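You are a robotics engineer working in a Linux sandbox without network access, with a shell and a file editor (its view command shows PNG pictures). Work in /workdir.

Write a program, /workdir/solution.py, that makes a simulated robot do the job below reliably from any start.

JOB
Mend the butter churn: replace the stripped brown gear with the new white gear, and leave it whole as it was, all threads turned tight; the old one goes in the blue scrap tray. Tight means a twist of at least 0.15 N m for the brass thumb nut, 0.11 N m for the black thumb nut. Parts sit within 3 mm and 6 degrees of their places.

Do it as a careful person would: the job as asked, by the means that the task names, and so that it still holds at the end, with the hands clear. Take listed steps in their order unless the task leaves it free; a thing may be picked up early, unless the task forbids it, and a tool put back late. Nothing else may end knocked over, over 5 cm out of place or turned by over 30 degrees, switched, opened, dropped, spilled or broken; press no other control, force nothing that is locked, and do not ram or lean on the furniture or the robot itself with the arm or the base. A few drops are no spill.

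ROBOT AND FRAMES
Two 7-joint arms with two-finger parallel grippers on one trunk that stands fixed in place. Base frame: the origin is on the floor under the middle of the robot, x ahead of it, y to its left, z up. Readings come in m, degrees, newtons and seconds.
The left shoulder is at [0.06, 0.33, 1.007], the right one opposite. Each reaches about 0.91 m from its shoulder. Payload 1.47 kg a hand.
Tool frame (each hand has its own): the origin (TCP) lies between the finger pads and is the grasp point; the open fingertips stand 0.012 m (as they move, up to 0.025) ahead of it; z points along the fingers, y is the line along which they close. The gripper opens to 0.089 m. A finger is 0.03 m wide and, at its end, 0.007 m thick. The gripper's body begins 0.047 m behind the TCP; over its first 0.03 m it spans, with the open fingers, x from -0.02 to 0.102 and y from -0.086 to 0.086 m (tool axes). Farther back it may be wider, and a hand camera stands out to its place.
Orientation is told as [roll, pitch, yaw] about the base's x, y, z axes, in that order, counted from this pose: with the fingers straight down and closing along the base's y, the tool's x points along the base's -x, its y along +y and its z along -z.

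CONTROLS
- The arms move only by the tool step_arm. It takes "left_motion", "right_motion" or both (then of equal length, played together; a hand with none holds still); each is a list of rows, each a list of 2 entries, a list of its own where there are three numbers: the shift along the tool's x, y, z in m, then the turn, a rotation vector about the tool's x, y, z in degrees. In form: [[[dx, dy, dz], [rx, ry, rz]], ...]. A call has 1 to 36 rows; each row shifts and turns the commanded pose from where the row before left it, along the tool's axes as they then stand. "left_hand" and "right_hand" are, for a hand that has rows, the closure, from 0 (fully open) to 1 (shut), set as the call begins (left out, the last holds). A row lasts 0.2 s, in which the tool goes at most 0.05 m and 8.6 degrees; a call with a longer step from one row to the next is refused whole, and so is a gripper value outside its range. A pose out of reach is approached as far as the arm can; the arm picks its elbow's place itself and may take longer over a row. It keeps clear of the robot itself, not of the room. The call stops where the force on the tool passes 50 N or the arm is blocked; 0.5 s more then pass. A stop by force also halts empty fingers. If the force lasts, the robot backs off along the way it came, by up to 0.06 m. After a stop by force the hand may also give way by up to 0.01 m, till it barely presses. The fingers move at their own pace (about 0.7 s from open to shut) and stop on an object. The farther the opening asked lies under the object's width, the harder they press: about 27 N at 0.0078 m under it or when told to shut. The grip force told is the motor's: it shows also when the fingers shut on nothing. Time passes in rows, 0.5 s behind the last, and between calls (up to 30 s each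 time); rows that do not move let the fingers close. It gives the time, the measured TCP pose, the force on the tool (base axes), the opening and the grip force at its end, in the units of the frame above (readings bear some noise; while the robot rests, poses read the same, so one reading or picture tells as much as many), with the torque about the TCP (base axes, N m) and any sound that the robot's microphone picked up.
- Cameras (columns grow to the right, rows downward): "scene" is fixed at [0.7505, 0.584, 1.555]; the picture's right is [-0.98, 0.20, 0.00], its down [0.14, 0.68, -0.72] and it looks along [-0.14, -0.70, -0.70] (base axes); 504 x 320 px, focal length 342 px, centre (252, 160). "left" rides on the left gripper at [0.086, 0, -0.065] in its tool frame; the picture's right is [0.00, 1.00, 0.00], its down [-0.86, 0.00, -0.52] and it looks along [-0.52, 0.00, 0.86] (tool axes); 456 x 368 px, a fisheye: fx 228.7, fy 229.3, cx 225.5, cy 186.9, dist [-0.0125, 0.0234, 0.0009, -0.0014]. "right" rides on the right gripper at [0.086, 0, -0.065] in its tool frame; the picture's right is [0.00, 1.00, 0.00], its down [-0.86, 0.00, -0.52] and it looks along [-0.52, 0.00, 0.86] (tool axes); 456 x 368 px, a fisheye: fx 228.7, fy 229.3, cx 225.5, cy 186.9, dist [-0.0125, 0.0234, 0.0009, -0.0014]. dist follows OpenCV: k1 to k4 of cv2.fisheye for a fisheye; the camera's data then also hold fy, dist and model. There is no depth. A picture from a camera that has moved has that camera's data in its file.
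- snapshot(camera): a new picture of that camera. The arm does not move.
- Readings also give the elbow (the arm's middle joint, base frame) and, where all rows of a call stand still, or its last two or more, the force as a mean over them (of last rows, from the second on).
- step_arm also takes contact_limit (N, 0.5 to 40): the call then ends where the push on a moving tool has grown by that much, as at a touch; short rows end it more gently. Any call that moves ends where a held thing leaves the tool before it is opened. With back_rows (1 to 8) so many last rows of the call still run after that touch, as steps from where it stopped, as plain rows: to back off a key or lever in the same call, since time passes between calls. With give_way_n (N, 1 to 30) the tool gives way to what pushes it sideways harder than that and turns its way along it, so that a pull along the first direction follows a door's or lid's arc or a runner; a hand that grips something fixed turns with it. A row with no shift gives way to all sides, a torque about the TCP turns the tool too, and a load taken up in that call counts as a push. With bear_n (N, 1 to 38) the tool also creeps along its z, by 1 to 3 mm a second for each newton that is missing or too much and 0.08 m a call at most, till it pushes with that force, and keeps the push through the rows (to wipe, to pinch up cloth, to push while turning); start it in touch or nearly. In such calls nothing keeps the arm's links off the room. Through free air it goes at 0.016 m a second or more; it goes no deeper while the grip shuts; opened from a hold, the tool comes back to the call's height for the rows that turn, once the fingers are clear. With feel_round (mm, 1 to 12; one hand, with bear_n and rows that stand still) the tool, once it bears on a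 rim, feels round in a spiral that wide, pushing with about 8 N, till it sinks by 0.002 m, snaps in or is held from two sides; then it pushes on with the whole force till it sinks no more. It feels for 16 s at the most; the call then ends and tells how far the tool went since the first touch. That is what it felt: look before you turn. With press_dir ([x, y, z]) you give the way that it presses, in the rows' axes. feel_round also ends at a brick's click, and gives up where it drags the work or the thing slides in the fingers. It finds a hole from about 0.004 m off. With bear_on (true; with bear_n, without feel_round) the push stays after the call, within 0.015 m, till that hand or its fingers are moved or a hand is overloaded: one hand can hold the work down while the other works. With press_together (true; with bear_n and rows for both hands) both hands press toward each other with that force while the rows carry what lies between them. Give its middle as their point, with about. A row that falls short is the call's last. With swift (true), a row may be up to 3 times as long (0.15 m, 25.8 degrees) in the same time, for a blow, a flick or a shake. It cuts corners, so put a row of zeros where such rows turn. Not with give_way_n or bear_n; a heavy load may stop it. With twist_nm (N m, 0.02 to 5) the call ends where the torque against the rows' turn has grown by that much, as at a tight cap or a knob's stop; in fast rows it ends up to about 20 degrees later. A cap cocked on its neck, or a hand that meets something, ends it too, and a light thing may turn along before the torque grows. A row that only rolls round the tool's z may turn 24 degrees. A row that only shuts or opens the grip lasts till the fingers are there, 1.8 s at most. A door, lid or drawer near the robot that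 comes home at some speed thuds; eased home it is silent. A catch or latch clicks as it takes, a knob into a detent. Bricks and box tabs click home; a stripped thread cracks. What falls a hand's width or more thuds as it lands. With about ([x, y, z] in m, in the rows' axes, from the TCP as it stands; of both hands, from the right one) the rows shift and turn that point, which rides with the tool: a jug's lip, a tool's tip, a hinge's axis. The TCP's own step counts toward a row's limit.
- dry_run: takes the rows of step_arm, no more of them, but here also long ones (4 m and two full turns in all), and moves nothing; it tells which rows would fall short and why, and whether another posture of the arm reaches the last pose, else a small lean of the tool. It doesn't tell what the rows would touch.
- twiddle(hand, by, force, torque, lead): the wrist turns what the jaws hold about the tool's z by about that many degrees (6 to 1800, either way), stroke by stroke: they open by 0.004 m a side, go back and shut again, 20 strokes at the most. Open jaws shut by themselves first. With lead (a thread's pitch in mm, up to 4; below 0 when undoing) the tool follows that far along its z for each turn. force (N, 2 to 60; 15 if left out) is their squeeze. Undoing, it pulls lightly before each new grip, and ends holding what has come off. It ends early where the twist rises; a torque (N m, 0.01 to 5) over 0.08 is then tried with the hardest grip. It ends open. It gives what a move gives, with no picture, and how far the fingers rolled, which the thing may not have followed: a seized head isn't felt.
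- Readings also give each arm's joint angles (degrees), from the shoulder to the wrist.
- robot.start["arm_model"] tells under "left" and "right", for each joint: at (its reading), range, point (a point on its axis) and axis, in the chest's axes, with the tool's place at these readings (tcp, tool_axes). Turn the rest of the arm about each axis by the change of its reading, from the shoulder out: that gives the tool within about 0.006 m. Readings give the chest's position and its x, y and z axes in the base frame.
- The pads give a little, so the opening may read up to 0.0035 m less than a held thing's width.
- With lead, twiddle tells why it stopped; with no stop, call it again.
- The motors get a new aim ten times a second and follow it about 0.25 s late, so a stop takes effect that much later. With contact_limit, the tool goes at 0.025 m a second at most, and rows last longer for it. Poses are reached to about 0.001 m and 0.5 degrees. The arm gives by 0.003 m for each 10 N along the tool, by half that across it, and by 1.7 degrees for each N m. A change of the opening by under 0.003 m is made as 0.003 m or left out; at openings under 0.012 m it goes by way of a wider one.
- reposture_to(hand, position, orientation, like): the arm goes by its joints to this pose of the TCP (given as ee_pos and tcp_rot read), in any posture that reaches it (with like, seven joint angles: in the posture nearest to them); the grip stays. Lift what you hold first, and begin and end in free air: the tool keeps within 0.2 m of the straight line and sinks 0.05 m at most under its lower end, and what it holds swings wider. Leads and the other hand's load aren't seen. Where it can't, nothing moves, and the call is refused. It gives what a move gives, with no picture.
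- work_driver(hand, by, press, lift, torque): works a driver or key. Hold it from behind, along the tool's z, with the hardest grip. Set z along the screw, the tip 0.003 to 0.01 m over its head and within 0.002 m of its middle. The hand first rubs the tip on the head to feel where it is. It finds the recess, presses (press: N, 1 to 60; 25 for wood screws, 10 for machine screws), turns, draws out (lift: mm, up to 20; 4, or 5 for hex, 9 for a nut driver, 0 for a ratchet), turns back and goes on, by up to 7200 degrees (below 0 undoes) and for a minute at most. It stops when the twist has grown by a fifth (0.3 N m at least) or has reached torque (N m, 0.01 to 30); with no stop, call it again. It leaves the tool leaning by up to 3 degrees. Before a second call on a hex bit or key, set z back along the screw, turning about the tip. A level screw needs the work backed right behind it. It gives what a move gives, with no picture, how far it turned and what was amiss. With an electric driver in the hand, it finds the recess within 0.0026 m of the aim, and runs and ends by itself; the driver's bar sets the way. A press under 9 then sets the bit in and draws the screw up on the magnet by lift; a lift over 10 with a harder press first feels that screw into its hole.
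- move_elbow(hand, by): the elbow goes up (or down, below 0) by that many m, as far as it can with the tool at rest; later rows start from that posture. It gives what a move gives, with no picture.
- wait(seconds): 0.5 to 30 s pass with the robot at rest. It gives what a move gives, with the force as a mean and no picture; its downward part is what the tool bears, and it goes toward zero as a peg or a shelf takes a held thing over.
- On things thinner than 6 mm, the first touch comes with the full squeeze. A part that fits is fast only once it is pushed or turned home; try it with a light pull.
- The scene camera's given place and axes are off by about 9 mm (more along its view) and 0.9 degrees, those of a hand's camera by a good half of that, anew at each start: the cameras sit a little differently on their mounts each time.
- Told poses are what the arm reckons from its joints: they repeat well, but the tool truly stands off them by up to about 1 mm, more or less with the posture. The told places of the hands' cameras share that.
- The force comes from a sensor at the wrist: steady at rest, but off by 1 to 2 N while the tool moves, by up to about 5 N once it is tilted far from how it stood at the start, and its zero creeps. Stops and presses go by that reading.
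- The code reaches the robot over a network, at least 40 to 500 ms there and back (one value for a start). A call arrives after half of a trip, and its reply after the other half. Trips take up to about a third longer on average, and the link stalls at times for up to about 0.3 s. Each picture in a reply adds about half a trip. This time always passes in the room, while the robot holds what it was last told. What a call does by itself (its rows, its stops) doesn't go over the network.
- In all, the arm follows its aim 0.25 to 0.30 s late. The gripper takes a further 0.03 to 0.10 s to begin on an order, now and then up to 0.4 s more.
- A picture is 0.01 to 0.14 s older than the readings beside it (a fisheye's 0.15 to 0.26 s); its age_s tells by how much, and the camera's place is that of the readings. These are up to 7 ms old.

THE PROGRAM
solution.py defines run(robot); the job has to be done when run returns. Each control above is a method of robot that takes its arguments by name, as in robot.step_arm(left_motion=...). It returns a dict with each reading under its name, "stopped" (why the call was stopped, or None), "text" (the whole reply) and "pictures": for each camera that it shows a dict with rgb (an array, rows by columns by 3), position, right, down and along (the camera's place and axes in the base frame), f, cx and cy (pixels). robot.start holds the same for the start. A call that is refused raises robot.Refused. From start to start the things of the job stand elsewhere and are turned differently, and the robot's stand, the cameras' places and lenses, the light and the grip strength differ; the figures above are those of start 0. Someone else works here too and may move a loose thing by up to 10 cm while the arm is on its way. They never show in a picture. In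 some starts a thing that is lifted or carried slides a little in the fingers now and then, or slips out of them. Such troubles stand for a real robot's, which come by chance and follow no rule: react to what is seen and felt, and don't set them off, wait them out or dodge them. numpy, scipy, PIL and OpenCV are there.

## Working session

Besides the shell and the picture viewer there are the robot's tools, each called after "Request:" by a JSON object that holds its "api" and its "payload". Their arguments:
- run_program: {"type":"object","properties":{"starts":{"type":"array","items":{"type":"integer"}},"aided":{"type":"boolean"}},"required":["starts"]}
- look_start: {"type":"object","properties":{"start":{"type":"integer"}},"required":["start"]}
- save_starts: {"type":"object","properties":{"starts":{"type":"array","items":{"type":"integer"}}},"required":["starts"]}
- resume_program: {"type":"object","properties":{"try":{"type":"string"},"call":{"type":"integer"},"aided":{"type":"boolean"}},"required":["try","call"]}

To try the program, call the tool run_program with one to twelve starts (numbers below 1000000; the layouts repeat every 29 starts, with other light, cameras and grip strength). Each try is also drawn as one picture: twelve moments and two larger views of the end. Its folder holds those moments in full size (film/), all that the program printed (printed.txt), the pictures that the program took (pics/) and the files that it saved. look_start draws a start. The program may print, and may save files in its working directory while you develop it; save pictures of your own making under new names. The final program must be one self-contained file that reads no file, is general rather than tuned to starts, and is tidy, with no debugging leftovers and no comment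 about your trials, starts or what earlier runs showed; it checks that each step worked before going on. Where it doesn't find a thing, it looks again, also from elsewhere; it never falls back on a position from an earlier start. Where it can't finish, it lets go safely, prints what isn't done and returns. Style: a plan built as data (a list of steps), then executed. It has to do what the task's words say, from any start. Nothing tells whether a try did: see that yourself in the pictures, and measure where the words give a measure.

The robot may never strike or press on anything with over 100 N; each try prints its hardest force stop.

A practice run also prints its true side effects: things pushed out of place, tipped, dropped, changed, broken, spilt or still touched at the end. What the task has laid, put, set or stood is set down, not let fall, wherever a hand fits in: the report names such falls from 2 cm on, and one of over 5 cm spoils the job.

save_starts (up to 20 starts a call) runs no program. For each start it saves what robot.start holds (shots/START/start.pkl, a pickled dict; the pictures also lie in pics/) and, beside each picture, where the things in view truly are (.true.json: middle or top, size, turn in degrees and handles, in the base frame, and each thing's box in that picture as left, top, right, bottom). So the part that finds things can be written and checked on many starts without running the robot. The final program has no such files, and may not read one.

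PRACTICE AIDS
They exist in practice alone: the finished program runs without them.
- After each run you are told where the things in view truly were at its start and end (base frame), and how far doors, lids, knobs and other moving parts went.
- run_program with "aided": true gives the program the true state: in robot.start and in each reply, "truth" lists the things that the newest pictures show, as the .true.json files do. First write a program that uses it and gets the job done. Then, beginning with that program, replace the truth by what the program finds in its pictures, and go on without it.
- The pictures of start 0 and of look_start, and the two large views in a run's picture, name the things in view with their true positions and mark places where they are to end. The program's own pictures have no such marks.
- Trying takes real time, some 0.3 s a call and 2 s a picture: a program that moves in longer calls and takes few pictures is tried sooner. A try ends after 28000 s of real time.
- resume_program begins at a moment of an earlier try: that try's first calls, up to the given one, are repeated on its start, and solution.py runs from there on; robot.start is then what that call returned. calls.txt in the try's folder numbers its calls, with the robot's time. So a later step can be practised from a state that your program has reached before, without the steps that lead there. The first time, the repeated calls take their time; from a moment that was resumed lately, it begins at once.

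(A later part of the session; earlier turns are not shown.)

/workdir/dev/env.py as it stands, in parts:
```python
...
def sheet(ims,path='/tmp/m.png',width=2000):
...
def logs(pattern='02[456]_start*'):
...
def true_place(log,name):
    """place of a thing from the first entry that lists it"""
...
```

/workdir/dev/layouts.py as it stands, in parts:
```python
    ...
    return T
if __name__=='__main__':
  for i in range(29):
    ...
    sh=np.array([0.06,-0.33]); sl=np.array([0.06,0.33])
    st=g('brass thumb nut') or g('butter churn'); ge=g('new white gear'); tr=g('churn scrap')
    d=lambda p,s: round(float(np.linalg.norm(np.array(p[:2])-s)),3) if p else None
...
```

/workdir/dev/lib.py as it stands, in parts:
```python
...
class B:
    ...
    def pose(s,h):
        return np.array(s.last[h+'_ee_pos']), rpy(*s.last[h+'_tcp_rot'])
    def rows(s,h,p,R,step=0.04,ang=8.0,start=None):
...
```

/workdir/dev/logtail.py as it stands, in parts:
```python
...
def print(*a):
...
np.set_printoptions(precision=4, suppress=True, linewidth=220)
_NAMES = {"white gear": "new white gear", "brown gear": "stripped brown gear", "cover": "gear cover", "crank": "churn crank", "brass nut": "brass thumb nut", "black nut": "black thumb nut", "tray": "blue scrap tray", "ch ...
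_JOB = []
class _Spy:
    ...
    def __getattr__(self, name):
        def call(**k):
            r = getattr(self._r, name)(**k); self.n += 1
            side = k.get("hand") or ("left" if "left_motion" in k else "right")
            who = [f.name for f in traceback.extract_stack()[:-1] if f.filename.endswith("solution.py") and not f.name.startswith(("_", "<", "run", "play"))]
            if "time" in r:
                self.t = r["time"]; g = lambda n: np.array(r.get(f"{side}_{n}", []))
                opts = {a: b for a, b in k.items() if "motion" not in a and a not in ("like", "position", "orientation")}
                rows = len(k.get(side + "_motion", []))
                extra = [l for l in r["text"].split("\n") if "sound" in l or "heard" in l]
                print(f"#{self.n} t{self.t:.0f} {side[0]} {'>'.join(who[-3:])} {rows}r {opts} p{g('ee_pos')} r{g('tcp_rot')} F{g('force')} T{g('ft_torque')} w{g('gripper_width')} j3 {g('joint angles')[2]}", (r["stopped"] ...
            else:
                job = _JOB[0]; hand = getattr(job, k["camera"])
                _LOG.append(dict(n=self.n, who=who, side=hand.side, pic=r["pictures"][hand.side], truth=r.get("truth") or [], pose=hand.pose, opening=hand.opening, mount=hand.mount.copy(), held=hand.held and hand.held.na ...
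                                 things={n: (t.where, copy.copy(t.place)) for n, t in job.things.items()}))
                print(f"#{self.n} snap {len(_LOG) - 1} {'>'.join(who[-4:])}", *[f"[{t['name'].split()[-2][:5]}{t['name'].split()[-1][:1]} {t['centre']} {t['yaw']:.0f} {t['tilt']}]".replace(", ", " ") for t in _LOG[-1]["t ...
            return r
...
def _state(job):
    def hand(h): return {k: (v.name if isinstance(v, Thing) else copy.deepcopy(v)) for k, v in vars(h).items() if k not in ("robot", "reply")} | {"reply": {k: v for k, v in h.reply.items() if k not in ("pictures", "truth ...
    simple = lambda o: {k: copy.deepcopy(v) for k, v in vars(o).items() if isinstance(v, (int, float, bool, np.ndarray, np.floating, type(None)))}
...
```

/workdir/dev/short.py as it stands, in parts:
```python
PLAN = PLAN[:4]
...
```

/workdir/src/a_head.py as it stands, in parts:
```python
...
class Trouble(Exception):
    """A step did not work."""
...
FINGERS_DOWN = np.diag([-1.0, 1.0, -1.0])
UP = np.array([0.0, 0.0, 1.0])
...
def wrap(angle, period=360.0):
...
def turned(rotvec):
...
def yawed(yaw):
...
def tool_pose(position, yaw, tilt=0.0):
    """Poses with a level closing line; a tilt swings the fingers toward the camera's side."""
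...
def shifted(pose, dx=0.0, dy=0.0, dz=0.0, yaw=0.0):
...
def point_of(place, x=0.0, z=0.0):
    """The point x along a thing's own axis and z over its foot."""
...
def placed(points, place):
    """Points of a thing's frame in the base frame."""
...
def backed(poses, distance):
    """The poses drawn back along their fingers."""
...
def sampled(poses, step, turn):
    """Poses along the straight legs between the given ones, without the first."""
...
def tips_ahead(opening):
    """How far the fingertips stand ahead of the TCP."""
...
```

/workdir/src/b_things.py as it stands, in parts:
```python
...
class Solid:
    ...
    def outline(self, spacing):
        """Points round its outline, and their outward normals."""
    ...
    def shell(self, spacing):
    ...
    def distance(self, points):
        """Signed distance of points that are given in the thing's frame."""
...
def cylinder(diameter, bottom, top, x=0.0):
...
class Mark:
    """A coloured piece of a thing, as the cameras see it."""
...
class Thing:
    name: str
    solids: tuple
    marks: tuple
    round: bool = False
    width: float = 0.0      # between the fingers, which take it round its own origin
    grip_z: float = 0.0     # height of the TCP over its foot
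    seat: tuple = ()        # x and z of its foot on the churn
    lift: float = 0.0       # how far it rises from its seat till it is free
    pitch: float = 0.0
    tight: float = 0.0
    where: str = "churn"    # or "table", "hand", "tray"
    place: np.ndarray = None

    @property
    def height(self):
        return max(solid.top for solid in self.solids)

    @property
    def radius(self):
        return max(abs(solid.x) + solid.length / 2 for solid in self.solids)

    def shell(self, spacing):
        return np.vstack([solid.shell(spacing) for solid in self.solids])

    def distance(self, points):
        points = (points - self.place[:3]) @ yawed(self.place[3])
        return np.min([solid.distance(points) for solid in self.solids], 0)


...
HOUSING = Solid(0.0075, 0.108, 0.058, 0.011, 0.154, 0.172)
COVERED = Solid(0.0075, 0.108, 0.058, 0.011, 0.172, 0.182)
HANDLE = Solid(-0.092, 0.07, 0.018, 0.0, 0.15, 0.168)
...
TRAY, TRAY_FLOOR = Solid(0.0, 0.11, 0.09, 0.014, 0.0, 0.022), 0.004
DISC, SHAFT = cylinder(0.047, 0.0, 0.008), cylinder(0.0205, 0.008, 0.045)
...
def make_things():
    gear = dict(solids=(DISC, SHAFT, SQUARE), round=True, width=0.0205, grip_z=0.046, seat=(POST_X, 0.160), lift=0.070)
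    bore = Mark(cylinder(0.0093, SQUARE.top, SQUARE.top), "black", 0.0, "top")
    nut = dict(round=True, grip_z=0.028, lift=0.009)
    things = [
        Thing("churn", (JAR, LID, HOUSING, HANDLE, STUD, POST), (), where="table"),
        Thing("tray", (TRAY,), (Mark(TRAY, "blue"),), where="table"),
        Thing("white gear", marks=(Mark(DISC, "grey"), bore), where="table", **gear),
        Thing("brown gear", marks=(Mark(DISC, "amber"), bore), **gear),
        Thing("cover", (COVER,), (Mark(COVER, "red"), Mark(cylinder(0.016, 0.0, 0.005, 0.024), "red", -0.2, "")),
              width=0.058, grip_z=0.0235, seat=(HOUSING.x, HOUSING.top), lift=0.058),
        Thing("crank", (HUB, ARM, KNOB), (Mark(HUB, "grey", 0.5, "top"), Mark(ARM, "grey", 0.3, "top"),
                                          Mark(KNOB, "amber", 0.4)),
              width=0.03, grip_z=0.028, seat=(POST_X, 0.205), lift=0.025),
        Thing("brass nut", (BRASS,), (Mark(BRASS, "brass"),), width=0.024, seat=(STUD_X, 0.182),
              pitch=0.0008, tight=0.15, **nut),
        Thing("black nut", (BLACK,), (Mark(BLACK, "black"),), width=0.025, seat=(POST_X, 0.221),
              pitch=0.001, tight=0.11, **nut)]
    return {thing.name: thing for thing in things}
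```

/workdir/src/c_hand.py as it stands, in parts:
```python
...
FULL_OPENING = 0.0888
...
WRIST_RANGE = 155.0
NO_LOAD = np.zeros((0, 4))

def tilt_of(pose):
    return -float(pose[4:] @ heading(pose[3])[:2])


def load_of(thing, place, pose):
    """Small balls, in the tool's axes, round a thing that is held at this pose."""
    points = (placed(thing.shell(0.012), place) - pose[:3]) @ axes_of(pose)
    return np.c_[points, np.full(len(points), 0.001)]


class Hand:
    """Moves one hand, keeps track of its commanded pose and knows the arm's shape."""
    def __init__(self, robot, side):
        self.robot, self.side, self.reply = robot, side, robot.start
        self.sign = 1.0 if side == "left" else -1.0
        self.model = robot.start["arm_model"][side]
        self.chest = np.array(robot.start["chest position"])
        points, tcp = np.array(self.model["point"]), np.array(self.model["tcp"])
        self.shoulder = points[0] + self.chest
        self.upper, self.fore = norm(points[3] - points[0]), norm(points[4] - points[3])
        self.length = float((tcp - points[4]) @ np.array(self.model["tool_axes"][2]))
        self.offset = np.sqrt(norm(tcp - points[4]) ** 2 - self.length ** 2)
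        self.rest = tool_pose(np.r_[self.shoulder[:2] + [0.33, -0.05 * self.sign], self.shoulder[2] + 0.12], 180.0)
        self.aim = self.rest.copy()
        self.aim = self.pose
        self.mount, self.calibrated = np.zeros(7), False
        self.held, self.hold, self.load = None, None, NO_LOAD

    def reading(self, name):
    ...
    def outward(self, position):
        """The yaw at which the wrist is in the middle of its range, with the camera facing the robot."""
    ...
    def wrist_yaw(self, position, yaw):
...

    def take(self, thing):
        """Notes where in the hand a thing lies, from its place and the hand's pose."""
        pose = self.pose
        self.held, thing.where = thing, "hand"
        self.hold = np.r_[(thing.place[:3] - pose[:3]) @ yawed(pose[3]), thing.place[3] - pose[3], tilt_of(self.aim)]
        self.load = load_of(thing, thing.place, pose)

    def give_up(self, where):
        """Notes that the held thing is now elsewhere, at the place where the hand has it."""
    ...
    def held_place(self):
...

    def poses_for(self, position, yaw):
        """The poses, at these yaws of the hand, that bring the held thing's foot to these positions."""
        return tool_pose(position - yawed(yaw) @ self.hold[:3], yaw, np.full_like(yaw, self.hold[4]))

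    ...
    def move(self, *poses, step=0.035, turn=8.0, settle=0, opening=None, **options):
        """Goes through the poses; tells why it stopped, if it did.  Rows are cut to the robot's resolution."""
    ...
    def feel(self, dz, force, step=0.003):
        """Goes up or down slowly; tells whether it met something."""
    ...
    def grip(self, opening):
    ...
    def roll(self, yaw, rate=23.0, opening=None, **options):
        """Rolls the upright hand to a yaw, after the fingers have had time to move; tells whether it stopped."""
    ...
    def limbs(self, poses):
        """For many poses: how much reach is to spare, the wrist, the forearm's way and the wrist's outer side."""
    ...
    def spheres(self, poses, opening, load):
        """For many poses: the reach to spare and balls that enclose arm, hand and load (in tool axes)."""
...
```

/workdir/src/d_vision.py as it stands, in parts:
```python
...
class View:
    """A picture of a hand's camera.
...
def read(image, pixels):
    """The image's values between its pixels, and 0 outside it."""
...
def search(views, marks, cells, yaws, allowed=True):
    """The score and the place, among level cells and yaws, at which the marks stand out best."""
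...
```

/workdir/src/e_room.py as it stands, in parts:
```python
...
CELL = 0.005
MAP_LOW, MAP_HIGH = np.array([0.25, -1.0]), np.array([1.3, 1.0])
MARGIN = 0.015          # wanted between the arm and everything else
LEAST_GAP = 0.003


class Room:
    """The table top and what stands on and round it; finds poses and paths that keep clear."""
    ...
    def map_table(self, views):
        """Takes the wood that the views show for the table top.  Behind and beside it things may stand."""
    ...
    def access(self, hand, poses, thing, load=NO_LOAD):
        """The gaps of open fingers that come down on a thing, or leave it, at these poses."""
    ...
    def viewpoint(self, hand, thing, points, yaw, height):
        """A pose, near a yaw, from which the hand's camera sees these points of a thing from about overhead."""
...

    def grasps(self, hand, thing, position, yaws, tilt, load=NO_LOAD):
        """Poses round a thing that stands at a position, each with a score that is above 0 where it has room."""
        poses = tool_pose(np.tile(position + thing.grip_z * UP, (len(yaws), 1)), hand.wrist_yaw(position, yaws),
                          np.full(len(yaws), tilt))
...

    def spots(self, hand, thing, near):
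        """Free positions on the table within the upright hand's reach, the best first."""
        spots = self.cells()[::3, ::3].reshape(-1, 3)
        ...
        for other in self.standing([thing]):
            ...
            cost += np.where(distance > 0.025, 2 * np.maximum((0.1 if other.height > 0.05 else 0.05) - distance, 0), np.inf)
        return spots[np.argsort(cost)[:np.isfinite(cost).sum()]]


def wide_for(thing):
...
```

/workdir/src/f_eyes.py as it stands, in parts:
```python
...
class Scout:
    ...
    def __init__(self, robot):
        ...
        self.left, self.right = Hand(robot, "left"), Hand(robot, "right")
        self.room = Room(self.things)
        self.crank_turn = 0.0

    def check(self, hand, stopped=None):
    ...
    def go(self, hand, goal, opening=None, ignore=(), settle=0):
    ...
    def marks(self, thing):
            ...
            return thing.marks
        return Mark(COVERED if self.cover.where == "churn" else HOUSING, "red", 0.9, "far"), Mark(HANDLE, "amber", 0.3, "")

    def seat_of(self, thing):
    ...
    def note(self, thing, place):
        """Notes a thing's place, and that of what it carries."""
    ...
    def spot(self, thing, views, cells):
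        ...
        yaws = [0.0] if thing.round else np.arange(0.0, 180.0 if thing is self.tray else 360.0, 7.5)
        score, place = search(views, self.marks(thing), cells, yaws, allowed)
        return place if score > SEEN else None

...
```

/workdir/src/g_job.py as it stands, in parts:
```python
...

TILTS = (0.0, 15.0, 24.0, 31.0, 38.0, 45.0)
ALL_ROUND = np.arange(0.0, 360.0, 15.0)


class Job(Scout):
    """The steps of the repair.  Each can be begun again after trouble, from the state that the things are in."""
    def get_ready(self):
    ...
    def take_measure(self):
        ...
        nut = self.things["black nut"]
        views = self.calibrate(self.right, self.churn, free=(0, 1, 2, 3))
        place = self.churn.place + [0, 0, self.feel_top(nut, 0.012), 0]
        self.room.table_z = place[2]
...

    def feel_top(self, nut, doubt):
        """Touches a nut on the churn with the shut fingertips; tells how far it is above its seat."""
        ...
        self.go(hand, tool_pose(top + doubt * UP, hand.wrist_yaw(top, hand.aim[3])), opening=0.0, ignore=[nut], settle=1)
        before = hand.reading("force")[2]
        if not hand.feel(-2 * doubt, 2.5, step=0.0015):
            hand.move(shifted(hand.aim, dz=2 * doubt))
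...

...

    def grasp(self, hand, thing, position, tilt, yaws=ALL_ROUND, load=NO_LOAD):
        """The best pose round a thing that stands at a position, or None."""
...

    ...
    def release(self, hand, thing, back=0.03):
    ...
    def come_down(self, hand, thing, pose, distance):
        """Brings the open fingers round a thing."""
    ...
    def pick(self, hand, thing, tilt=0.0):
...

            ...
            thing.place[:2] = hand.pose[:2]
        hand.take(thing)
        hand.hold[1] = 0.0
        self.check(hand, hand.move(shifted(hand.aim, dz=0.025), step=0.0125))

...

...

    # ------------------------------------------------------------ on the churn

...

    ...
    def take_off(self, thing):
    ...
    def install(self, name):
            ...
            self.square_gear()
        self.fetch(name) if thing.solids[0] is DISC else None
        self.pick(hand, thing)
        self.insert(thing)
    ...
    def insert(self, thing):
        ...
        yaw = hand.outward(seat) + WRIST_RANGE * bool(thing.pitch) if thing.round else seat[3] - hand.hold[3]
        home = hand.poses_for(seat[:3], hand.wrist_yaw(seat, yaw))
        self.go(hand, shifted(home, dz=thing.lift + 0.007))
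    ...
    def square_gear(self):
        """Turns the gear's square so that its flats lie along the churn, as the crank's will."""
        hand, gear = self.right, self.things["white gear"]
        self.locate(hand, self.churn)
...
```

```bash
cd /workdir && python3 - <<'EOF'
p='src/f_eyes.py'; s=open(p).read()
s=s.replace('''        return Mark(COVERED if self.cover.where == "churn" else HOUSING, "red", 0.9, "far"), Mark(HANDLE, "amber", 0.3, "")
''','''        nuts = [Mark(cylinder(nut.width, nut.seat[1], nut.seat[1] + nut.height, nut.seat[0]), nut.marks[0].colour, 0.2, "")
                for nut in self.things.values() if nut.pitch and nut.where == "churn"]
        return Mark(COVERED if self.cover.where == "churn" else HOUSING, "red", 0.9, "far"), *nuts
''')
s=s.replace('''        score, place = search(views, self.marks(thing), cells, yaws, allowed)
''','''        if thing is self.churn and thing.place is not None:
            yaws = thing.place[3] + np.arange(-60.0, 61.0, 7.5)
        score, place = search(views, self.marks(thing), cells, yaws, allowed)
''')
open(p,'w').write(s)
p='src/g_job.py'; s=open(p).read()
s=s.replace("self.feel_top(nut, 0.012)","self.feel_top(nut, 0.02)").replace('''        before = hand.reading("force")[2]\n''','')
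open(p,'w').write(s)
EOF
cat > dev/fake.py <<'EOF'
# kinematic stand-in for the robot: tests the planner on the logged tables
exec(open('/workdir/dev/env.py').read())
import copy, traceback
class Refused(Exception): pass
class Fake:
    Refused=Refused
    def __init__(self,start):
        self.start=start; self.calls=0; self.rows=0; self.job=None; self.reply=dict(start,stopped=None,text='')
    def set(self,side,pos,axes):
        self.reply=dict(self.reply); self.reply[side+'_ee_pos']=list(pos)
        self.reply[side+'_tcp_rot']=list(Rotation.from_matrix(axes@FINGERS_DOWN).as_euler('xyz',degrees=True))
    def get(self,side):
        return np.array(self.reply[side+'_ee_pos']),Rotation.from_euler('xyz',self.reply[side+'_tcp_rot'],degrees=True).as_matrix()@FINGERS_DOWN
    def reposture_to(self,hand,position,orientation,like):
        self.set(hand,position,Rotation.from_euler('xyz',orientation,degrees=True).as_matrix()@FINGERS_DOWN); return self.reply
    def step_arm(self,**k):
        side='left' if 'left_motion' in k else 'right'; pos,axes=self.get(side); self.calls+=1; roll=0
        for s,r in k[side+'_motion']:
            pos=pos+axes@s; axes=axes@turned(np.array(r)); self.rows+=1; roll+=r[2]
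        self.set(side,pos,axes)
        j=list(self.reply[side+'_joint angles']); j[6]+=roll*(1 if side=='right' else -1); self.reply[side+'_joint angles']=j
        if side+'_hand' in k: self.reply[side+'_gripper_width']=(1-k[side+'_hand'])*FULL_OPENING
        return self.reply
def _feel(self,dz,force,step=0.003):
    over={'put':0.008,'insert':0.003}.get(sys._getframe(1).f_code.co_name,0)
    self.move(shifted(self.aim,dz=dz+over)); return over>0
Hand.feel=_feel
class FakeJob(Job):
    notes=None
    def seize(self,hand,thing): hand.grip(thing.width)
    def locate(self,hand,thing,yaw=None,height=0.19):
        for _ in range(2):
            points=placed(np.vstack([m.solid.shell(0.012) for m in self.marks(thing) if m.edge]),thing.place)
            self.go(hand,self.room.viewpoint(hand,thing,points,hand.outward(thing.place) if yaw is None else yaw,height),settle=1)
            if thing.name not in self.moves: break
            self.note(thing,self.moves.pop(thing.name))
    def calibrate(self,hand,thing,free=None):
        for turn,height in ((0,0.3),(-80,0.19),(0,0.17),(80,0.19)): self.locate(hand,thing,hand.outward(thing.place)+turn,height)
        hand.calibrated=True
    def read_crank(self,view): pass
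    def unscrew(self,nut): self.right.roll(self.right.outward(self.right.aim)+WRIST_RANGE)
    def screw_down(self,nut): self.right.roll(self.right.outward(self.right.aim)+30)
    def square_gear(self): pass
    def pick(self,hand,thing,tilt=0.0,*a,**k):
        Job.pick(self,hand,thing,tilt,*a,**k)
        if hand.held and (hand.side=='left' or hand.hold[4]): self.notes.append(f'{thing.name[:5]}:{hand.side[0]}{hand.hold[4]:.0f}')
_cache={}
def fake_job(s,d):
    L=d['log']; robot=Fake(d['start']); job=FakeJob(robot); job.notes=[]; job.moves={}
    job.get_ready()
    job.room.table_z=L[3]['table_z']
    for n,t in (('churn','churn'),('tray','churn scrap'),('white gear','new white gear')):
        p=true_place(L,t); job.note(job.things[n],p if p is not None else L[-1]['things'][n][1])
    job.room.map_table([View(e['pic'],np.zeros(7)) for e in L[:3]]); job.room.table_z=0.74
    job.right.move(tool_pose(np.array([0.57,0.11,1.147]),180.0,30.0))
    return job
def play(s,d,verbose=False,prep=None):
    job=fake_job(s,d); t=time.time()
    if prep: prep(job)
    try:
        title='calibrate'; job.calibrate(job.right,job.churn)
        for title,step,*a in PLAN[3:]: getattr(FakeJob,step.__name__)(job,*a)
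        r='ok'
    except Trouble as e:
        r=f'FAIL {title}: {e}'
        if verbose: traceback.print_exc()
    return job,f'{s} L{int(s)%29} {r} {job.notes} rows {job.robot.rows} {time.time()-t:.0f}s'
if __name__=='__main__' and len(sys.argv)>1:
    for s,d in logs():
        if sys.argv[1]=='all' or s in sys.argv[1:] or sys.argv[1]==f'%{int(s)%2}': print(play(s,d,len(sys.argv)==2 and sys.argv[1].isdigit())[1],flush=True)
EOF
export OMP_NUM_THREADS=1 OPENBLAS_NUM_THREADS=1; (python3 dev/fake.py %0 > /tmp/f0.txt 2>&1 & python3 dev/fake.py %1 > /tmp/f1.txt 2>&1; wait); sort /tmp/f0.txt /tmp/f1.txt
```

```text
30 L1 ok ['brown:l-0', 'white:l15', 'white:r0', 'cover:r0', 'brass:r-0', 'crank:r0', 'black:r0'] rows 1010 4s
31 L2 ok ['brown:l0', 'white:r45', 'white:r-0', 'cover:r-0', 'brass:r0', 'crank:r-0', 'black:r0'] rows 994 3s
32 L3 FAIL fit the white gear: the white gear can't be brought where it has to go ['brown:l15'] rows 536 2s
33 L4 FAIL screw on the brass nut: the right hand can't get at the brass nut ['brown:l-0', 'white:l24', 'white:r0', 'cover:r0'] rows 755 3s
34 L5 ok ['brown:l15', 'white:r24', 'white:r-0', 'cover:r-0', 'brass:r-0', 'crank:r0', 'black:r-0'] rows 987 4s
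35 L6 FAIL screw on the black nut: the right hand can't get at the black nut ['brown:l24', 'white:l0', 'white:r-0', 'cover:r-0', 'brass:r0', 'crank:r0'] rows 914 4s
36 L7 FAIL fit the white gear: the white gear can't be brought where it has to go ['brown:l0'] rows 558 2s
37 L8 ok ['brown:l0', 'white:l15', 'white:r-0', 'cover:r-0', 'brass:r-0', 'crank:r-0', 'black:r0'] rows 1016 4s
38 L9 FAIL screw on the brass nut: the right hand can't get at the brass nut ['brown:l-0', 'white:l15', 'white:r0', 'cover:r-0'] rows 747 3s
39 L10 ok ['brown:l15', 'white:l-0', 'white:r-0', 'cover:r-0', 'brass:r-0', 'crank:r-0', 'black:r0'] rows 996 4s
40 L11 ok ['brown:l31', 'white:r-0', 'cover:r0', 'brass:r-0', 'crank:r0', 'black:r0'] rows 1017 4s
41 L12 ok ['brown:l15', 'white:r15', 'white:r-0', 'cover:r-0', 'brass:r-0', 'crank:r-0', 'black:r-0'] rows 999 4s
42 L13 ok ['brown:l24', 'white:r-0', 'cover:r-0', 'brass:r0', 'crank:r0', 'black:r0'] rows 968 3s
43 L14 ok ['white:r-0', 'cover:r0', 'brass:r0', 'crank:r0', 'black:r0'] rows 782 3s
44 L15 ok ['brown:l0', 'white:l0', 'white:r0', 'cover:r0', 'brass:r0', 'crank:r-0', 'black:r0'] rows 1040 4s
45 L16 ok ['white:r24', 'white:r0', 'cover:r0', 'brass:r-0', 'crank:r-0', 'black:r-0'] rows 855 3s
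46 L17 FAIL fit the white gear: the white gear can't be brought where it has to go ['brown:l15'] rows 521 2s
47 L18 ok ['brown:l0', 'white:r-0', 'cover:r-0', 'brass:r-0', 'crank:r-0', 'black:r-0'] rows 973 4s
48 L19 ok ['brown:r15', 'white:r31', 'white:r0', 'cover:r0', 'brass:r0', 'crank:r-0', 'black:r-0'] rows 896 3s
49 L20 ok ['brown:l31', 'white:l24', 'white:r-0', 'cover:r-0', 'brass:r-0', 'crank:r0', 'black:r0'] rows 1048 4s
50 L21 ok ['brown:r24', 'white:r-0', 'cover:r-0', 'brass:r0', 'crank:r-0', 'black:r-0'] rows 882 3s
51 L22 ok ['brown:r15', 'white:r-0', 'cover:r-0', 'brass:r-0', 'crank:r-0', 'black:r-0'] rows 847 3s
52 L23 ok ['brown:l0', 'white:l31', 'white:r0', 'cover:r0', 'brass:r0', 'crank:r-0', 'black:r0'] rows 1029 4s
53 L24 ok ['brown:r31', 'white:l31', 'white:r0', 'cover:r-0', 'brass:r-0', 'crank:r-0', 'black:r-0'] rows 983 5s
54 L25 ok ['brown:l38', 'white:l15', 'white:r-0', 'cover:r-0', 'brass:r0', 'crank:r-0', 'black:r0'] rows 1013 4s
55 L26 ok ['brown:l0', 'white:l15', 'white:r-0', 'cover:r-0', 'brass:r-0', 'crank:r0', 'black:r-0'] rows 1009 4s
56 L27 ok ['brown:r15', 'white:r-0', 'cover:r0', 'brass:r0', 'crank:r-0', 'black:r-0'] rows 871 4s
57 L28 ok ['brown:r24', 'white:r15', 'white:r0', 'cover:r-0', 'brass:r-0', 'crank:r-0', 'black:r-0'] rows 886 4s
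58 L0 FAIL fit the white gear: the left hand has no clear way ['brown:r15', 'white:l38'] rows 562 3s
```

```bash
cd /workdir && cat >> dev/env.py <<'EOF'
def top_view(job,label='',k=2.6,extra=()):
    r=job.room; im=np.full(r.open.shape+(3,),255,'u1'); im[r.inland>0]=(170,205,225); im[r.open<0]=(150,150,150)
    im=cv2.resize(im,None,fx=k,fy=k,interpolation=cv2.INTER_NEAREST)
    P=lambda p: (((p[...,:2]-MAP_LOW)/CELL+0.5)*k)[...,::-1].astype(np.int32)
    col={'churn':(0,0,200),'tray':(200,80,0),'white gear':(255,255,255),'brown gear':(0,80,140),'cover':(0,0,255),'crank':(90,90,90),'brass nut':(0,190,230),'black nut':(0,0,0)}
    for t in job.things.values():
        if t.where!='churn':
            for so in t.solids:
                q=P(placed(so.outline(0.004)[0],t.place)); cv2.fillPoly(im,[q],col[t.name]); cv2.polylines(im,[q],True,(0,0,0))
    for h in (job.left,job.right):
        cv2.circle(im,tuple(map(int,P(h.shoulder))),int(0.72/CELL*k),(0,160,0)); cv2.circle(im,tuple(map(int,P(h.aim))),4,(255,0,255),-1)
    for p in extra: cv2.circle(im,tuple(map(int,P(p))),2,(0,120,0),-1)
    im=np.ascontiguousarray(im[int(30*k):int(185*k),int(55*k):int(305*k)][::-1,::-1]); cv2.putText(im,label,(5,20),0,0.6,(0,0,0),2); return im
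EOF
cat > /tmp/a.py <<'EOF'
import sys; sys.argv=sys.argv[:1]
exec(open('/workdir/dev/fake.py').read())
ims=[]
for s,d in logs():
    if s in '32 33 35 36 38 46 58 31 53'.split():
        job,r=play(s,d); ims.append(top_view(job,r[:7]))
sheet(ims)
EOF
python3 /tmp/a.py
```

```text
(no output)
```

View /tmp/m.png

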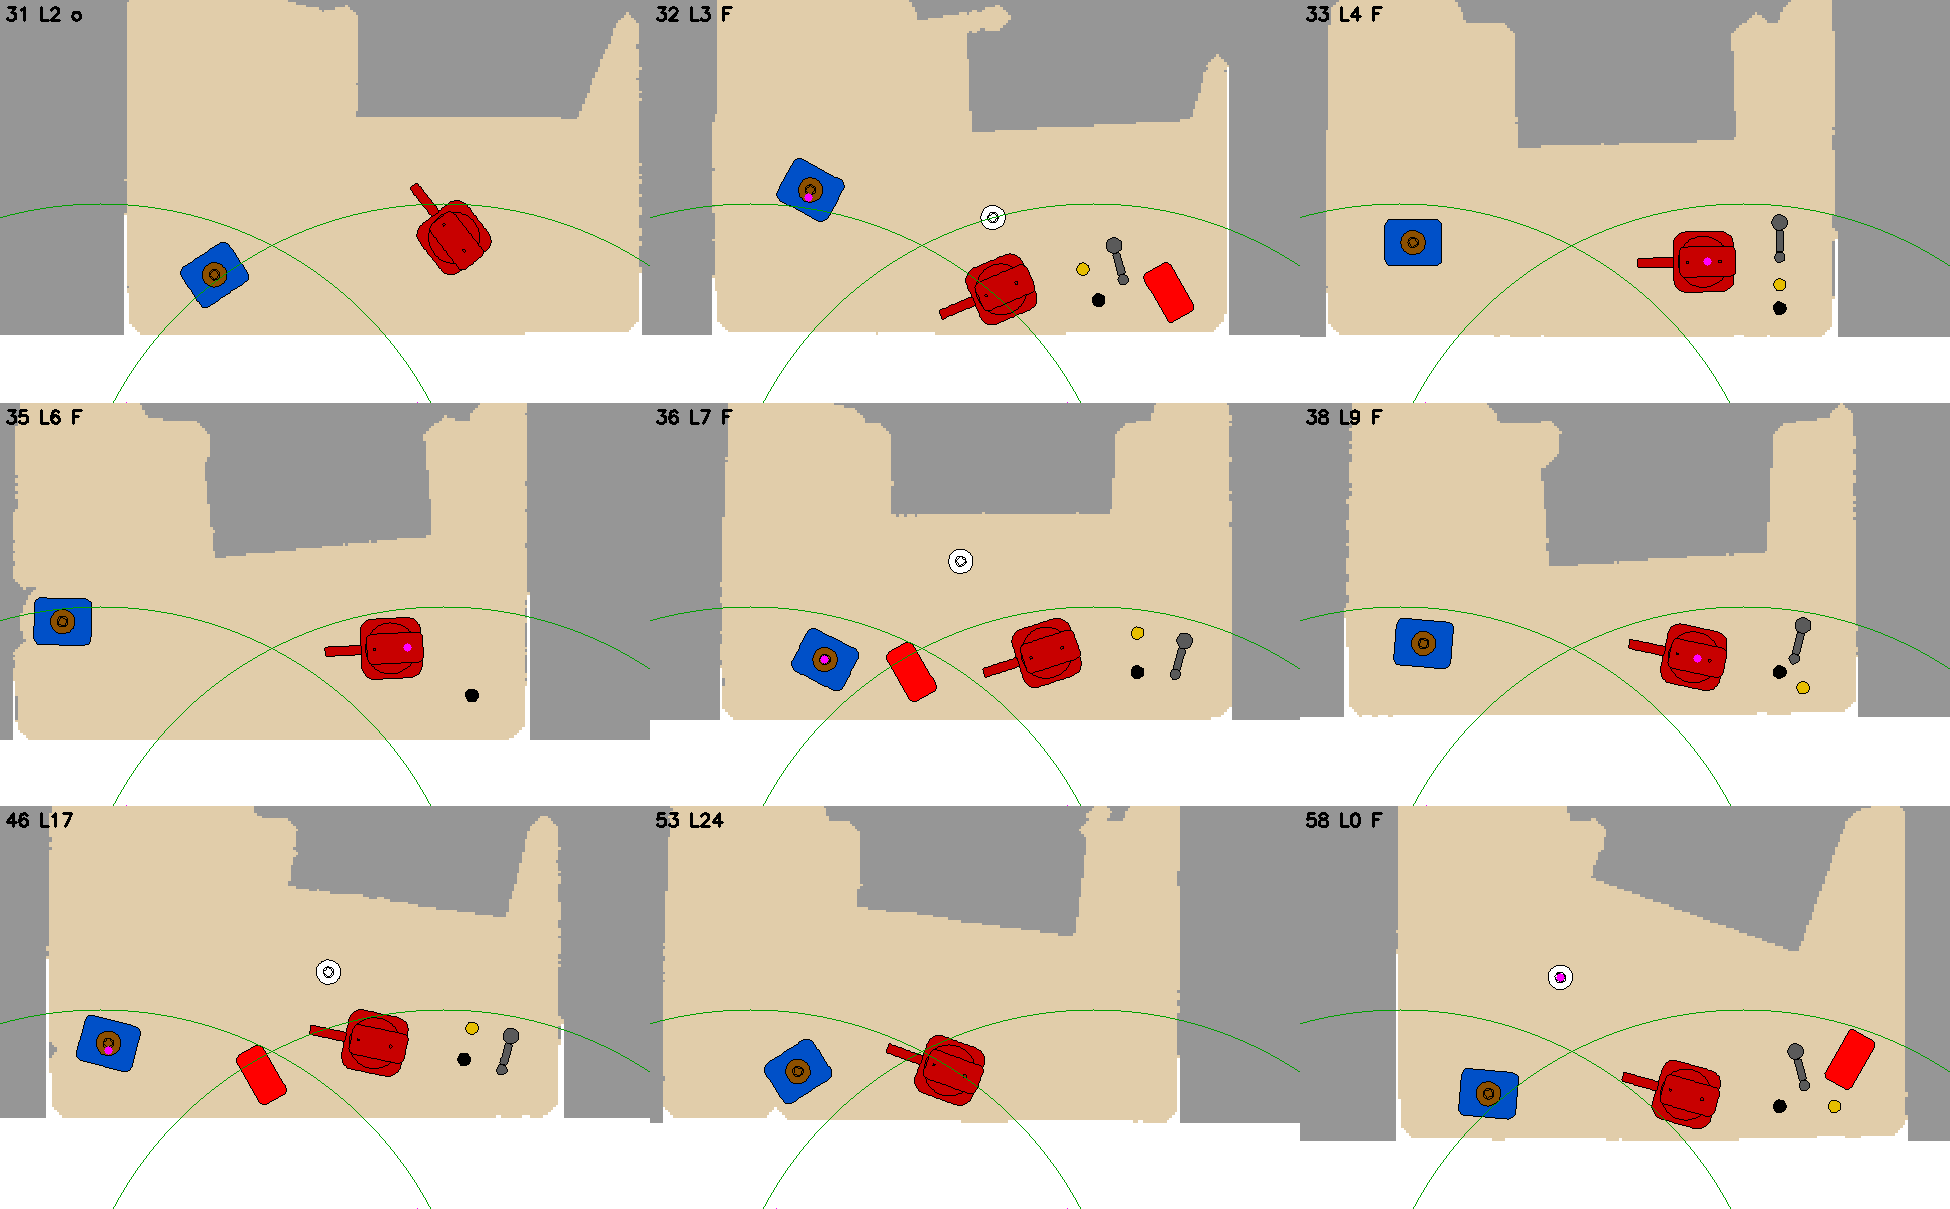

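```bash
cd /workdir && cat > /tmp/a.py <<'EOF'
import sys; sys.argv=sys.argv[:1]
exec(open('/workdir/dev/fake.py').read())
for s,d in logs():
    if s in '32 36 46 58 31 34 57 53'.split():
        job=fake_job(s,d); g=job.things['white gear']
        for n in ('cover','crank','black nut','brass nut','brown gear'): job.things[n].where='hand'
        for hand in (job.right,job.left):
            out=[]
            for tilt in (-30,-15,0,8,15,24,31,38,45,52,60):
                yaws=np.arange(0,360,5.); poses=tool_pose(np.tile(g.place[:3]+g.grip_z*UP,(len(yaws),1)),hand.wrist_yaw(g.place,yaws),np.full(len(yaws),tilt))
                gap=job.room.access(hand,poses,g); k=gap.argmax()
                if gap[k]>-0.009: out.append(f'{tilt}:{gap[k]*1000:.0f}@{poses[k,3]-hand.outward(g.place):.0f}')
            print(s,'L',int(s)%29,hand.side[0],*out)
EOF
python3 /tmp/a.py
```

```text
31 L 2 r 45:50@-20 52:49@-15
31 L 2 l
32 L 3 r -30:-2@99 -15:2@-131 8:13@-46 15:3@-46 24:-1@84 31:-2@-81 38:-2@79 45:-0@79 52:2@79
32 L 3 l 38:-8@-26 45:2@-36
34 L 5 r -30:32@-131 24:29@39 31:32@49 38:36@54 45:36@54 52:42@59
34 L 5 l
36 L 7 r
36 L 7 l
46 L 17 r
46 L 17 l
53 L 24 r
53 L 24 l -30:40@151 31:46@-29 38:50@-39 45:50@-44 52:35@-14
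57 L 28 r -30:36@-112 -15:30@-122 8:37@18 15:30@58 24:35@68 31:36@68 38:42@73 45:43@73 52:44@73
57 L 28 l
58 L 0 r 45:6@-19
58 L 0 l 38:50@-24 45:50@-34 52:50@16
```

```bash
cd /workdir && cat > /tmp/a.py <<'EOF'
import sys; sys.argv=sys.argv[:1]
exec(open('/workdir/dev/fake.py').read())
for s,d in logs():
    if s in '36 46 32'.split():
        job=fake_job(s,d); g=job.things['white gear']; hand=job.right; r=job.room
        print('L',int(s)%29,hand.length,hand.offset,hand.upper,hand.fore)
        for tilt in ((31,38,45,52,60) if s!='32' else (0,8,15)):
          out=[]
          for dy in np.arange(-60,61,5.):
            pose=tool_pose((g.place[:3]+g.grip_z*UP)[None],np.array([hand.outward(g.place)+dy]),np.array([tilt]))
            spare,c,rad=hand.spheres(pose,wide_for(g),NO_LOAD)
            if spare[0]<0: continue
            c=c[0]; h=c[:,2]-0.74; board=0.94*r.read(r.open,c-0.35*h[:,None]*[1,0,0])-rad
            ds=np.array([so.distance((c-job.churn.place[:3])@yawed(job.churn.place[3]))-rad for so in job.churn.solids]); i,k=np.unravel_index(ds.argmin(),ds.shape)
            out.append((ds.min(),f' tilt {tilt} dyaw {dy} spare {spare[0]*1000:.0f} board {board.min()*1000:.0f} churn {ds.min()*1000:.0f} solid {i} ball {k}/{len(rad)} at {c[k]}'))
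          if out: print(max(out)[1], len(out))
EOF
python3 /tmp/a.py
```

```text
L 3 0.2467802 0.07604382215512319 0.29772238746859464 0.351078694881931
 tilt 0 dyaw -45.0 spare 4 board 98 churn 25 solid 0 ball 2/30 at [ 0.7148 -0.1149  0.896 ] 25
 tilt 8 dyaw 45.0 spare 28 board 132 churn 16 solid 0 ball 19/30 at [ 0.6999 -0.1157  0.8434] 25
 tilt 15 dyaw -50.0 spare 42 board 126 churn 7 solid 0 ball 11/30 at [ 0.709 -0.176  0.842] 25
L 7 0.24681625999999998 0.075985155126593 0.29765706778102885 0.3510756186350741
 tilt 38 dyaw -20.0 spare 1 board 76 churn -14 solid 3 ball 22/30 at [ 0.6601 -0.1005  0.9378] 9
 tilt 45 dyaw -30.0 spare 2 board 72 churn -14 solid 3 ball 22/30 at [ 0.6516 -0.0896  0.9269] 13
 tilt 52 dyaw -35.0 spare 3 board 70 churn -8 solid 3 ball 22/30 at [ 0.6451 -0.0807  0.917 ] 6
L 17 0.24674770000000001 0.0760933147175886 0.29769798454138047 0.35112724189387523
 tilt 31 dyaw -15.0 spare 12 board 130 churn -14 solid 3 ball 3/30 at [ 0.7654 -0.1099  0.9317] 13
 tilt 38 dyaw 40.0 spare 1 board 118 churn -25 solid 2 ball 23/30 at [ 0.6925 -0.2657  0.9272] 17
 tilt 45 dyaw -45.0 spare 2 board 124 churn -21 solid 3 ball 3/30 at [ 0.7483 -0.05    0.9062] 18
 tilt 52 dyaw -20.0 spare 19 board 135 churn -36 solid 3 ball 3/30 at [ 0.7194 -0.0987  0.8907] 4
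 tilt 60 dyaw -10.0 spare 3 board 131 churn -32 solid 0 ball 3/30 at [ 0.7065 -0.1233  0.871 ] 5
```

```bash
cd /workdir && python3 - <<'EOF'
p='src/e_room.py'; s=open(p).read()
a=s.index('    def grasps(self'); b=s.index('    def spots(')
s=s[:a]+'''    def grasp(self, grip, thing, place, need=ROOMY, yaws=ALL_ROUND):
        """The best pose with which a grip takes or leaves a thing at a place, and the room there; else None."""
        hand, yaws = grip.hand, grip.hand.wrist_yaw(place, np.asarray(yaws, float))
        poses = tool_pose(np.tile(point_of(place, z=thing.grip_z), (len(yaws), 1)), yaws, np.full(len(yaws), grip.tilt))
        poses = backed(poses, grip.back)
        tips = tips_ahead(thing.width) * np.cos(np.radians(grip.tilt)) + 0.015 * np.sin(np.radians(grip.tilt))
        poses[:, 2] = np.maximum(poses[:, 2], place[2] + tips + 0.002)
        gaps = self.access(hand, poses, thing, hand.load if hand.held is thing else NO_LOAD)
        best = np.argmax(np.minimum(gaps, 0.03) - np.abs(yaws - hand.outward(place)) / 18000 - (gaps < need))
        return (poses[best], min(gaps[best], 0.03)) if gaps[best] >= need else (None, 0.0)

'''+s[b:]
s=s.replace('''LEAST_GAP = 0.003
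''','''ROOMY = 0.012           # needed where the place can be chosen
LEAST_GAP = 0.003
ALL_ROUND = np.arange(0.0, 360.0, 10.0)


@dataclass(frozen=True)
class Grip:
    """A way to hold a thing: with the fingers tilted, and drawn back so that only their tips take it."""
    hand: Hand
    tilt: float = 0.0
    back: float = 0.0
''')
s=s.replace('''        return spots[np.argsort(cost)[:np.isfinite(cost).sum()]]''','''        return np.c_[spots, np.zeros(len(spots))][np.argsort(cost)[:np.isfinite(cost).sum()]]''')
s=s.replace("Free positions on the table","Free places on the table")
open(p,'w').write(s)

p='src/c_hand.py'; s=open(p).read()
s=s.replace("self.held, self.hold, self.load = None, None, NO_LOAD","self.held, self.hold, self.way, self.load = None, None, None, NO_LOAD")
s=s.replace('''    def take(self, thing):''','''    def take(self, thing, way):''')
s=s.replace('''        self.held, thing.where = thing, "hand"
        self.hold = np.r_[(thing.place[:3] - pose[:3]) @ yawed(pose[3]), thing.place[3] - pose[3], tilt_of(self.aim)]''','''        self.held, self.way, thing.where = thing, way, "hand"
        self.hold = np.r_[(thing.place[:3] - pose[:3]) @ yawed(pose[3]), thing.place[3] - pose[3]]''')
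s=s.replace('''    def poses_for(self, position, yaw):
        """The poses, at these yaws of the hand, that bring the held thing's foot to these positions."""
        return tool_pose(position - yawed(yaw) @ self.hold[:3], yaw, np.full_like(yaw, self.hold[4]))''','''    def pose_for(self, place, yaw):
        """The pose, at a yaw of the hand, that brings the held thing's foot to a place."""
        return tool_pose(place[:3] - yawed(yaw) @ self.hold[:3], yaw, self.way.tilt)''')
a=s.index('def tilt_of('); b=s.index('def load_of(')
s=s[:a]+s[b:]
open(p,'w').write(s)

p='src/g_job.py'; s=open(p).read()
s=s.replace('''TILTS = (0.0, 15.0, 24.0, 31.0, 38.0, 45.0)
ALL_ROUND = np.arange(0.0, 360.0, 15.0)
''','''TILTS = (0.0, 8.0, 16.0, 24.0, 31.0, 38.0, 45.0)
''')
a=s.index('    def grasp(self, hand'); b=s.index('    def seize(')
s=s[:a]+s[b:]
a=s.index('    def pick(self'); b=s.index('    # ------------------------------------------------------------ on the churn')
s=s[:a]+'''    def grasp(self, way, thing, need=LEAST_GAP):
        """The pose with which a thing on the table is taken, and the room there."""
        yaws = ALL_ROUND if thing.round else thing.place[3] + self.turns_for(thing)
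        return self.room.grasp(way, thing, thing.place, need, yaws)

    def turns_for(self, thing):
        """The hand's yaws against a thing's own with which the wrist can have it on the churn."""
        seat = self.seat_of(thing)
        return np.array([turn for turn in (0.0, 180.0)
                         if abs(wrap(seat[3] + turn - self.right.outward(seat))) <= WRIST_RANGE + 8])

    def pick(self, way, thing):
        hand = way.hand
        if not hand.calibrated:
            self.calibrate(hand, self.tray)
        pose, _ = self.grasp(way, thing)
        self.locate(hand, thing, None if pose is None else pose[3], 0.16)
        pose, _ = self.grasp(way, thing)
        if pose is None:
            raise Trouble(f"the {hand.side} hand can't get at the {thing.name}")
        self.come_down(hand, thing, pose, min(thing.height, 0.04) + 0.015)
        self.seize(hand, thing)
        if thing.pitch and not way.tilt:
            self.centre(hand, thing)
        hand.take(thing, way)
        hand.hold[1] = 0.0
        self.check(hand, hand.move(shifted(hand.aim, dz=0.025), step=0.0125))

    def centre(self, hand, nut):
        """Centres a nut between the fingers by a second grip across the first, where there is room to turn."""
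        for turn in (90, -90, 60, -60):
            goal = shifted(hand.aim, yaw=turn)
            if self.room.access(hand, sampled([hand.aim, goal], 1.0, 10.0), nut).min() > 2 * LEAST_GAP:
                hand.roll(goal[3], opening=nut.width + 0.012)
                self.seize(hand, nut)
                nut.place[:2] = hand.pose[:2]
                return

    def put(self, hand, place, where="table"):
        """Sets the held thing down by touch."""
        thing, hover = hand.held, 0.033 if where == "tray" else 0.025
        pose, _ = self.room.grasp(hand.way, thing, place, LEAST_GAP)
        if pose is None:
            raise Trouble(f"the {hand.side} hand can't get to the {where}")
        pose = hand.pose_for(place, pose[3])
        self.go(hand, shifted(pose, dz=hover))
        touched = hand.feel(-hover - 0.008, 3, step=0.004)
        self.check(hand)
        if not touched or hand.held_place[2] > place[2] + 0.008:
            hand.move(shifted(pose, dz=hover))
            raise Trouble(f"the {thing.name} doesn't come to rest where it should")
        hand.give_up(where)
        thing.place[2] = place[2]
        self.release(hand, thing, min(thing.height, 0.04) + 0.015)

    def lay_aside(self, hand):
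        """Sets what the hand holds on a free spot to the churn's right, from where it can be taken again."""
        thing = hand.held
        near = self.churn.place + [-0.03, -0.17, 0, 0] if hand is self.right else hand.aim
        for need, spot in product((ROOMY + 0.008, ROOMY, 2 * LEAST_GAP), self.room.spots(hand, thing, near)[:120]):
            if self.room.grasp(hand.way, thing, spot, need)[1]:
                return self.put(hand, spot)
        raise Trouble(f"there is no room for the {thing.name}")

    def ways(self, thing, *places):
        """The grips that have room at all these places, the best first."""
        merits = {}
        for way in map(Grip, *zip(*product((self.right, self.left), TILTS, (0.0, 0.012) if thing.tall else (0.0,)))):
            room = min(self.room.grasp(way, thing, place, LEAST_GAP)[1] for place in places)
            if room:
                merits[way] = 1000 * room - 0.3 * way.tilt - 600 * way.back - 4 * (not way.hand.calibrated)
        return sorted(merits, key=merits.get, reverse=True)

    def relay_for(self, thing, far):
        """A spot where the upright right hand can have a thing, and a grip that reaches it and a far place."""
        ways, spots = self.ways(thing, far)[:5], self.room.spots(self.right, thing, far)[:240:2]
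        for need in (ROOMY + 0.008, ROOMY, 2 * LEAST_GAP):
            for spot in (spot for spot in spots if ways and self.room.grasp(self.upright, thing, spot, need)[1]):
                for way in ways:
                    if self.room.grasp(way, thing, spot, need)[1]:
                        return spot, way
        raise Trouble(f"the {thing.name} can't be brought where it has to go")

    def fetch(self, thing):
        """Moves a thing to where the right hand can take it upright, unless it stands there."""
        if not self.grasp(self.upright, thing, 2 * LEAST_GAP)[1]:
            spot, way = self.relay_for(thing, thing.place)
            self.pick(way, thing)
            self.put(way.hand, spot)

    def scrap(self, name):
        """Takes a gear off the churn and stands it in the tray, by way of the table where the tray is far."""
        gear, hand = self.things[name], self.right
        if gear.where == "churn":
            self.take_off(gear)
        if gear.where == "hand" and not self.room.grasp(self.upright, gear, self.tray_floor())[1]:
            self.put(hand, self.relay_for(gear, self.tray_floor())[0])
        if gear.where == "table":
            ways = self.ways(gear, gear.place, self.tray_floor())
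            if not ways:
                raise Trouble("no hand reaches both the old gear and the tray")
            hand = ways[0].hand
            self.pick(ways[0], gear)
        self.locate(hand, self.tray, height=0.22)
        self.put(hand, self.tray_floor(), "tray")

    def tray_floor(self):
        return self.tray.place + [0.0, 0.0, TRAY_FLOOR, 0.0]

'''+s[b:]
s=s.replace("        hand.take(thing)\n        start","        hand.take(thing, self.upright)\n        start")
s=s.replace('''        self.fetch(name) if thing.solids[0] is DISC else None
        self.pick(hand, thing)''','''        self.fetch(thing)
        self.pick(self.upright, thing)''')
s=s.replace("hand.poses_for(seat[:3], ","hand.pose_for(seat, ")
open(p,'w').write(s)
p='src/f_eyes.py'; s=open(p).read()
s=s.replace("        self.room = Room(self.things)\n","        self.room, self.upright = Room(self.things), Grip(self.right)\n")
open(p,'w').write(s)
p='src/b_things.py'; s=open(p).read()
s=s.replace('''    @property
    def radius(self):''','''    @property
    def tall(self):
        return self.height > 2 * self.radius

    @property
    def radius(self):''')
open(p,'w').write(s)
p='dev/fake.py'; s=open(p).read()
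a=s.index('    def pick('); b=s.index('_cache')
s=s[:a]+'''    def pick(self,way,thing):
        room=self.grasp(way,thing)[1]
        Job.pick(self,way,thing)
        if way!=self.upright or room<0.012: self.notes.append(f'{thing.name[:5]}:{way.hand.side[0]}{way.tilt:.0f}{"+"*bool(way.back)}/{room*1000:.0f}')
'''+s[b:]
open(p,'w').write(s)
p='dev/logtail.py'; s=open(p).read()
s=s.replace('(v.name if isinstance(v, Thing) else copy.deepcopy(v))','(v.name if isinstance(v, Thing) else None if isinstance(v, Grip) else copy.deepcopy(v))')
open(p,'w').write(s)
EOF
cat > dev/fakeall.sh <<'EOF'
export OMP_NUM_THREADS=1 OPENBLAS_NUM_THREADS=1; cd /workdir; (python3 dev/fake.py %0 > /tmp/f0.txt 2>&1 & python3 dev/fake.py %1 > /tmp/f1.txt 2>&1; wait); sort /tmp/f0.txt /tmp/f1.txt | tr -d "'"
EOF
bash dev/fakeall.sh
```

```text
30 L1 ok [brown:l0/30, white:l16/30] rows 976 4s
31 L2 ok [brown:r8/30, white:r45/30] rows 866 3s
32 L3 ok [brown:l16/30, white:r8/13] rows 978 3s
33 L4 ok [brown:l0/30, white:r24/30] rows 981 4s
34 L5 ok [brown:l8/30, white:r31/29] rows 964 4s
35 L6 ok [brown:l45/30, white:l0/30] rows 1030 4s
36 L7 ok [brown:l0/30, white:r38+/6] rows 983 3s
37 L8 ok [brown:l0/30, white:l8/30] rows 989 3s
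38 L9 ok [brown:l0/30, white:l16/30] rows 960 4s
39 L10 ok [brown:l16/30, white:l0/30] rows 955 3s
40 L11 ok [brown:l0/30] rows 964 4s
41 L12 ok [brown:l16/30, white:r8/30] rows 983 4s
42 L13 ok [brown:l24/30] rows 930 3s
43 L14 ok [] rows 752 3s
44 L15 ok [brown:l0/30, white:l0/30] rows 966 4s
45 L16 ok [] rows 788 3s
46 L17 FAIL fit the white gear: the white gear cant be brought where it has to go [brown:l8/30] rows 514 2s
47 L18 ok [brown:l0/30] rows 970 3s
48 L19 ok [brown:l0/30, white:l24/30] rows 970 3s
49 L20 ok [brown:l38/29, white:l31/30] rows 1034 5s
50 L21 ok [brown:r16/30] rows 840 3s
51 L22 ok [brown:r16/30] rows 809 3s
52 L23 FAIL fit the white gear: the left hand has no clear way [brown:l0/30, white:l31/30] rows 569 3s
53 L24 FAIL fit the white gear: the left hand has no clear way [brown:l0/30, white:l31/30] rows 549 4s
54 L25 ok [brown:l38/30, white:l8/30] rows 960 4s
55 L26 ok [brown:l0/30, white:r16/30] rows 965 4s
56 L27 ok [brown:r16/30] rows 849 4s
57 L28 ok [brown:l8/30, white:r8/30] rows 941 5s
58 L0 FAIL fit the white gear: the left hand has no clear way [brown:r8/30, white:l38/30] rows 564 4s
```

```bash
cd /workdir && cat > /tmp/a.py <<'EOF'
import sys; sys.argv=sys.argv[:1]
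exec(open('/workdir/dev/fake.py').read())
_route=Room.route
def route(self,hand,goal,opening,ignore=()):
    try: return _route(self,hand,goal,opening,ignore)
    except Trouble:
        P=sampled([hand.aim,goal],0.03,12); print(hand.aim,goal,hand.outward(goal)); print(self.gaps(hand,np.vstack([hand.aim,P]),opening,hand.load), hand.limbs(P)[0]); raise
Room.route=route
for s,d in logs():
    if s in '52 53 58'.split(): play(s,d)
EOF
python3 /tmp/a.py
```

```text
[  0.803   -0.01     0.811  159.9949  29.122  -10.5439] [  0.595    0.11     0.811  160.      29.1305 -10.6026] 157.64126080623544
[ 0.05    0.0433  0.0346  0.0345  0.0402 -1.01   -1.01    0.0448  0.05    0.05  ] [ 0.0494  0.0759  0.1023  0.1285 -1.     -1.      0.1688  0.1307  0.1336]
[  0.8481   0.102    0.811  159.9863  29.1445 -10.5991] [  0.61     0.11     0.811  160.      29.1305 -10.6026] 158.18969079687497
[ 0.0432  0.0217  0.0089 -0.0001  0.0014 -1.01   -1.01    0.0105  0.0331] [ 0.0488  0.0775  0.1062  0.1348 -1.     -1.      0.1599  0.1217]
[  0.8431   0.022    0.811  160.0085  35.6551 -13.0054] [  0.655   0.02    0.811 150.     32.909 -19.   ] 152.4878013620571
[ 0.05  0.05  0.05 -1.01 -1.01  0.05  0.05  0.05] [ 0.0416  0.0661 -1.     -1.      0.075   0.05    0.0701]
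```

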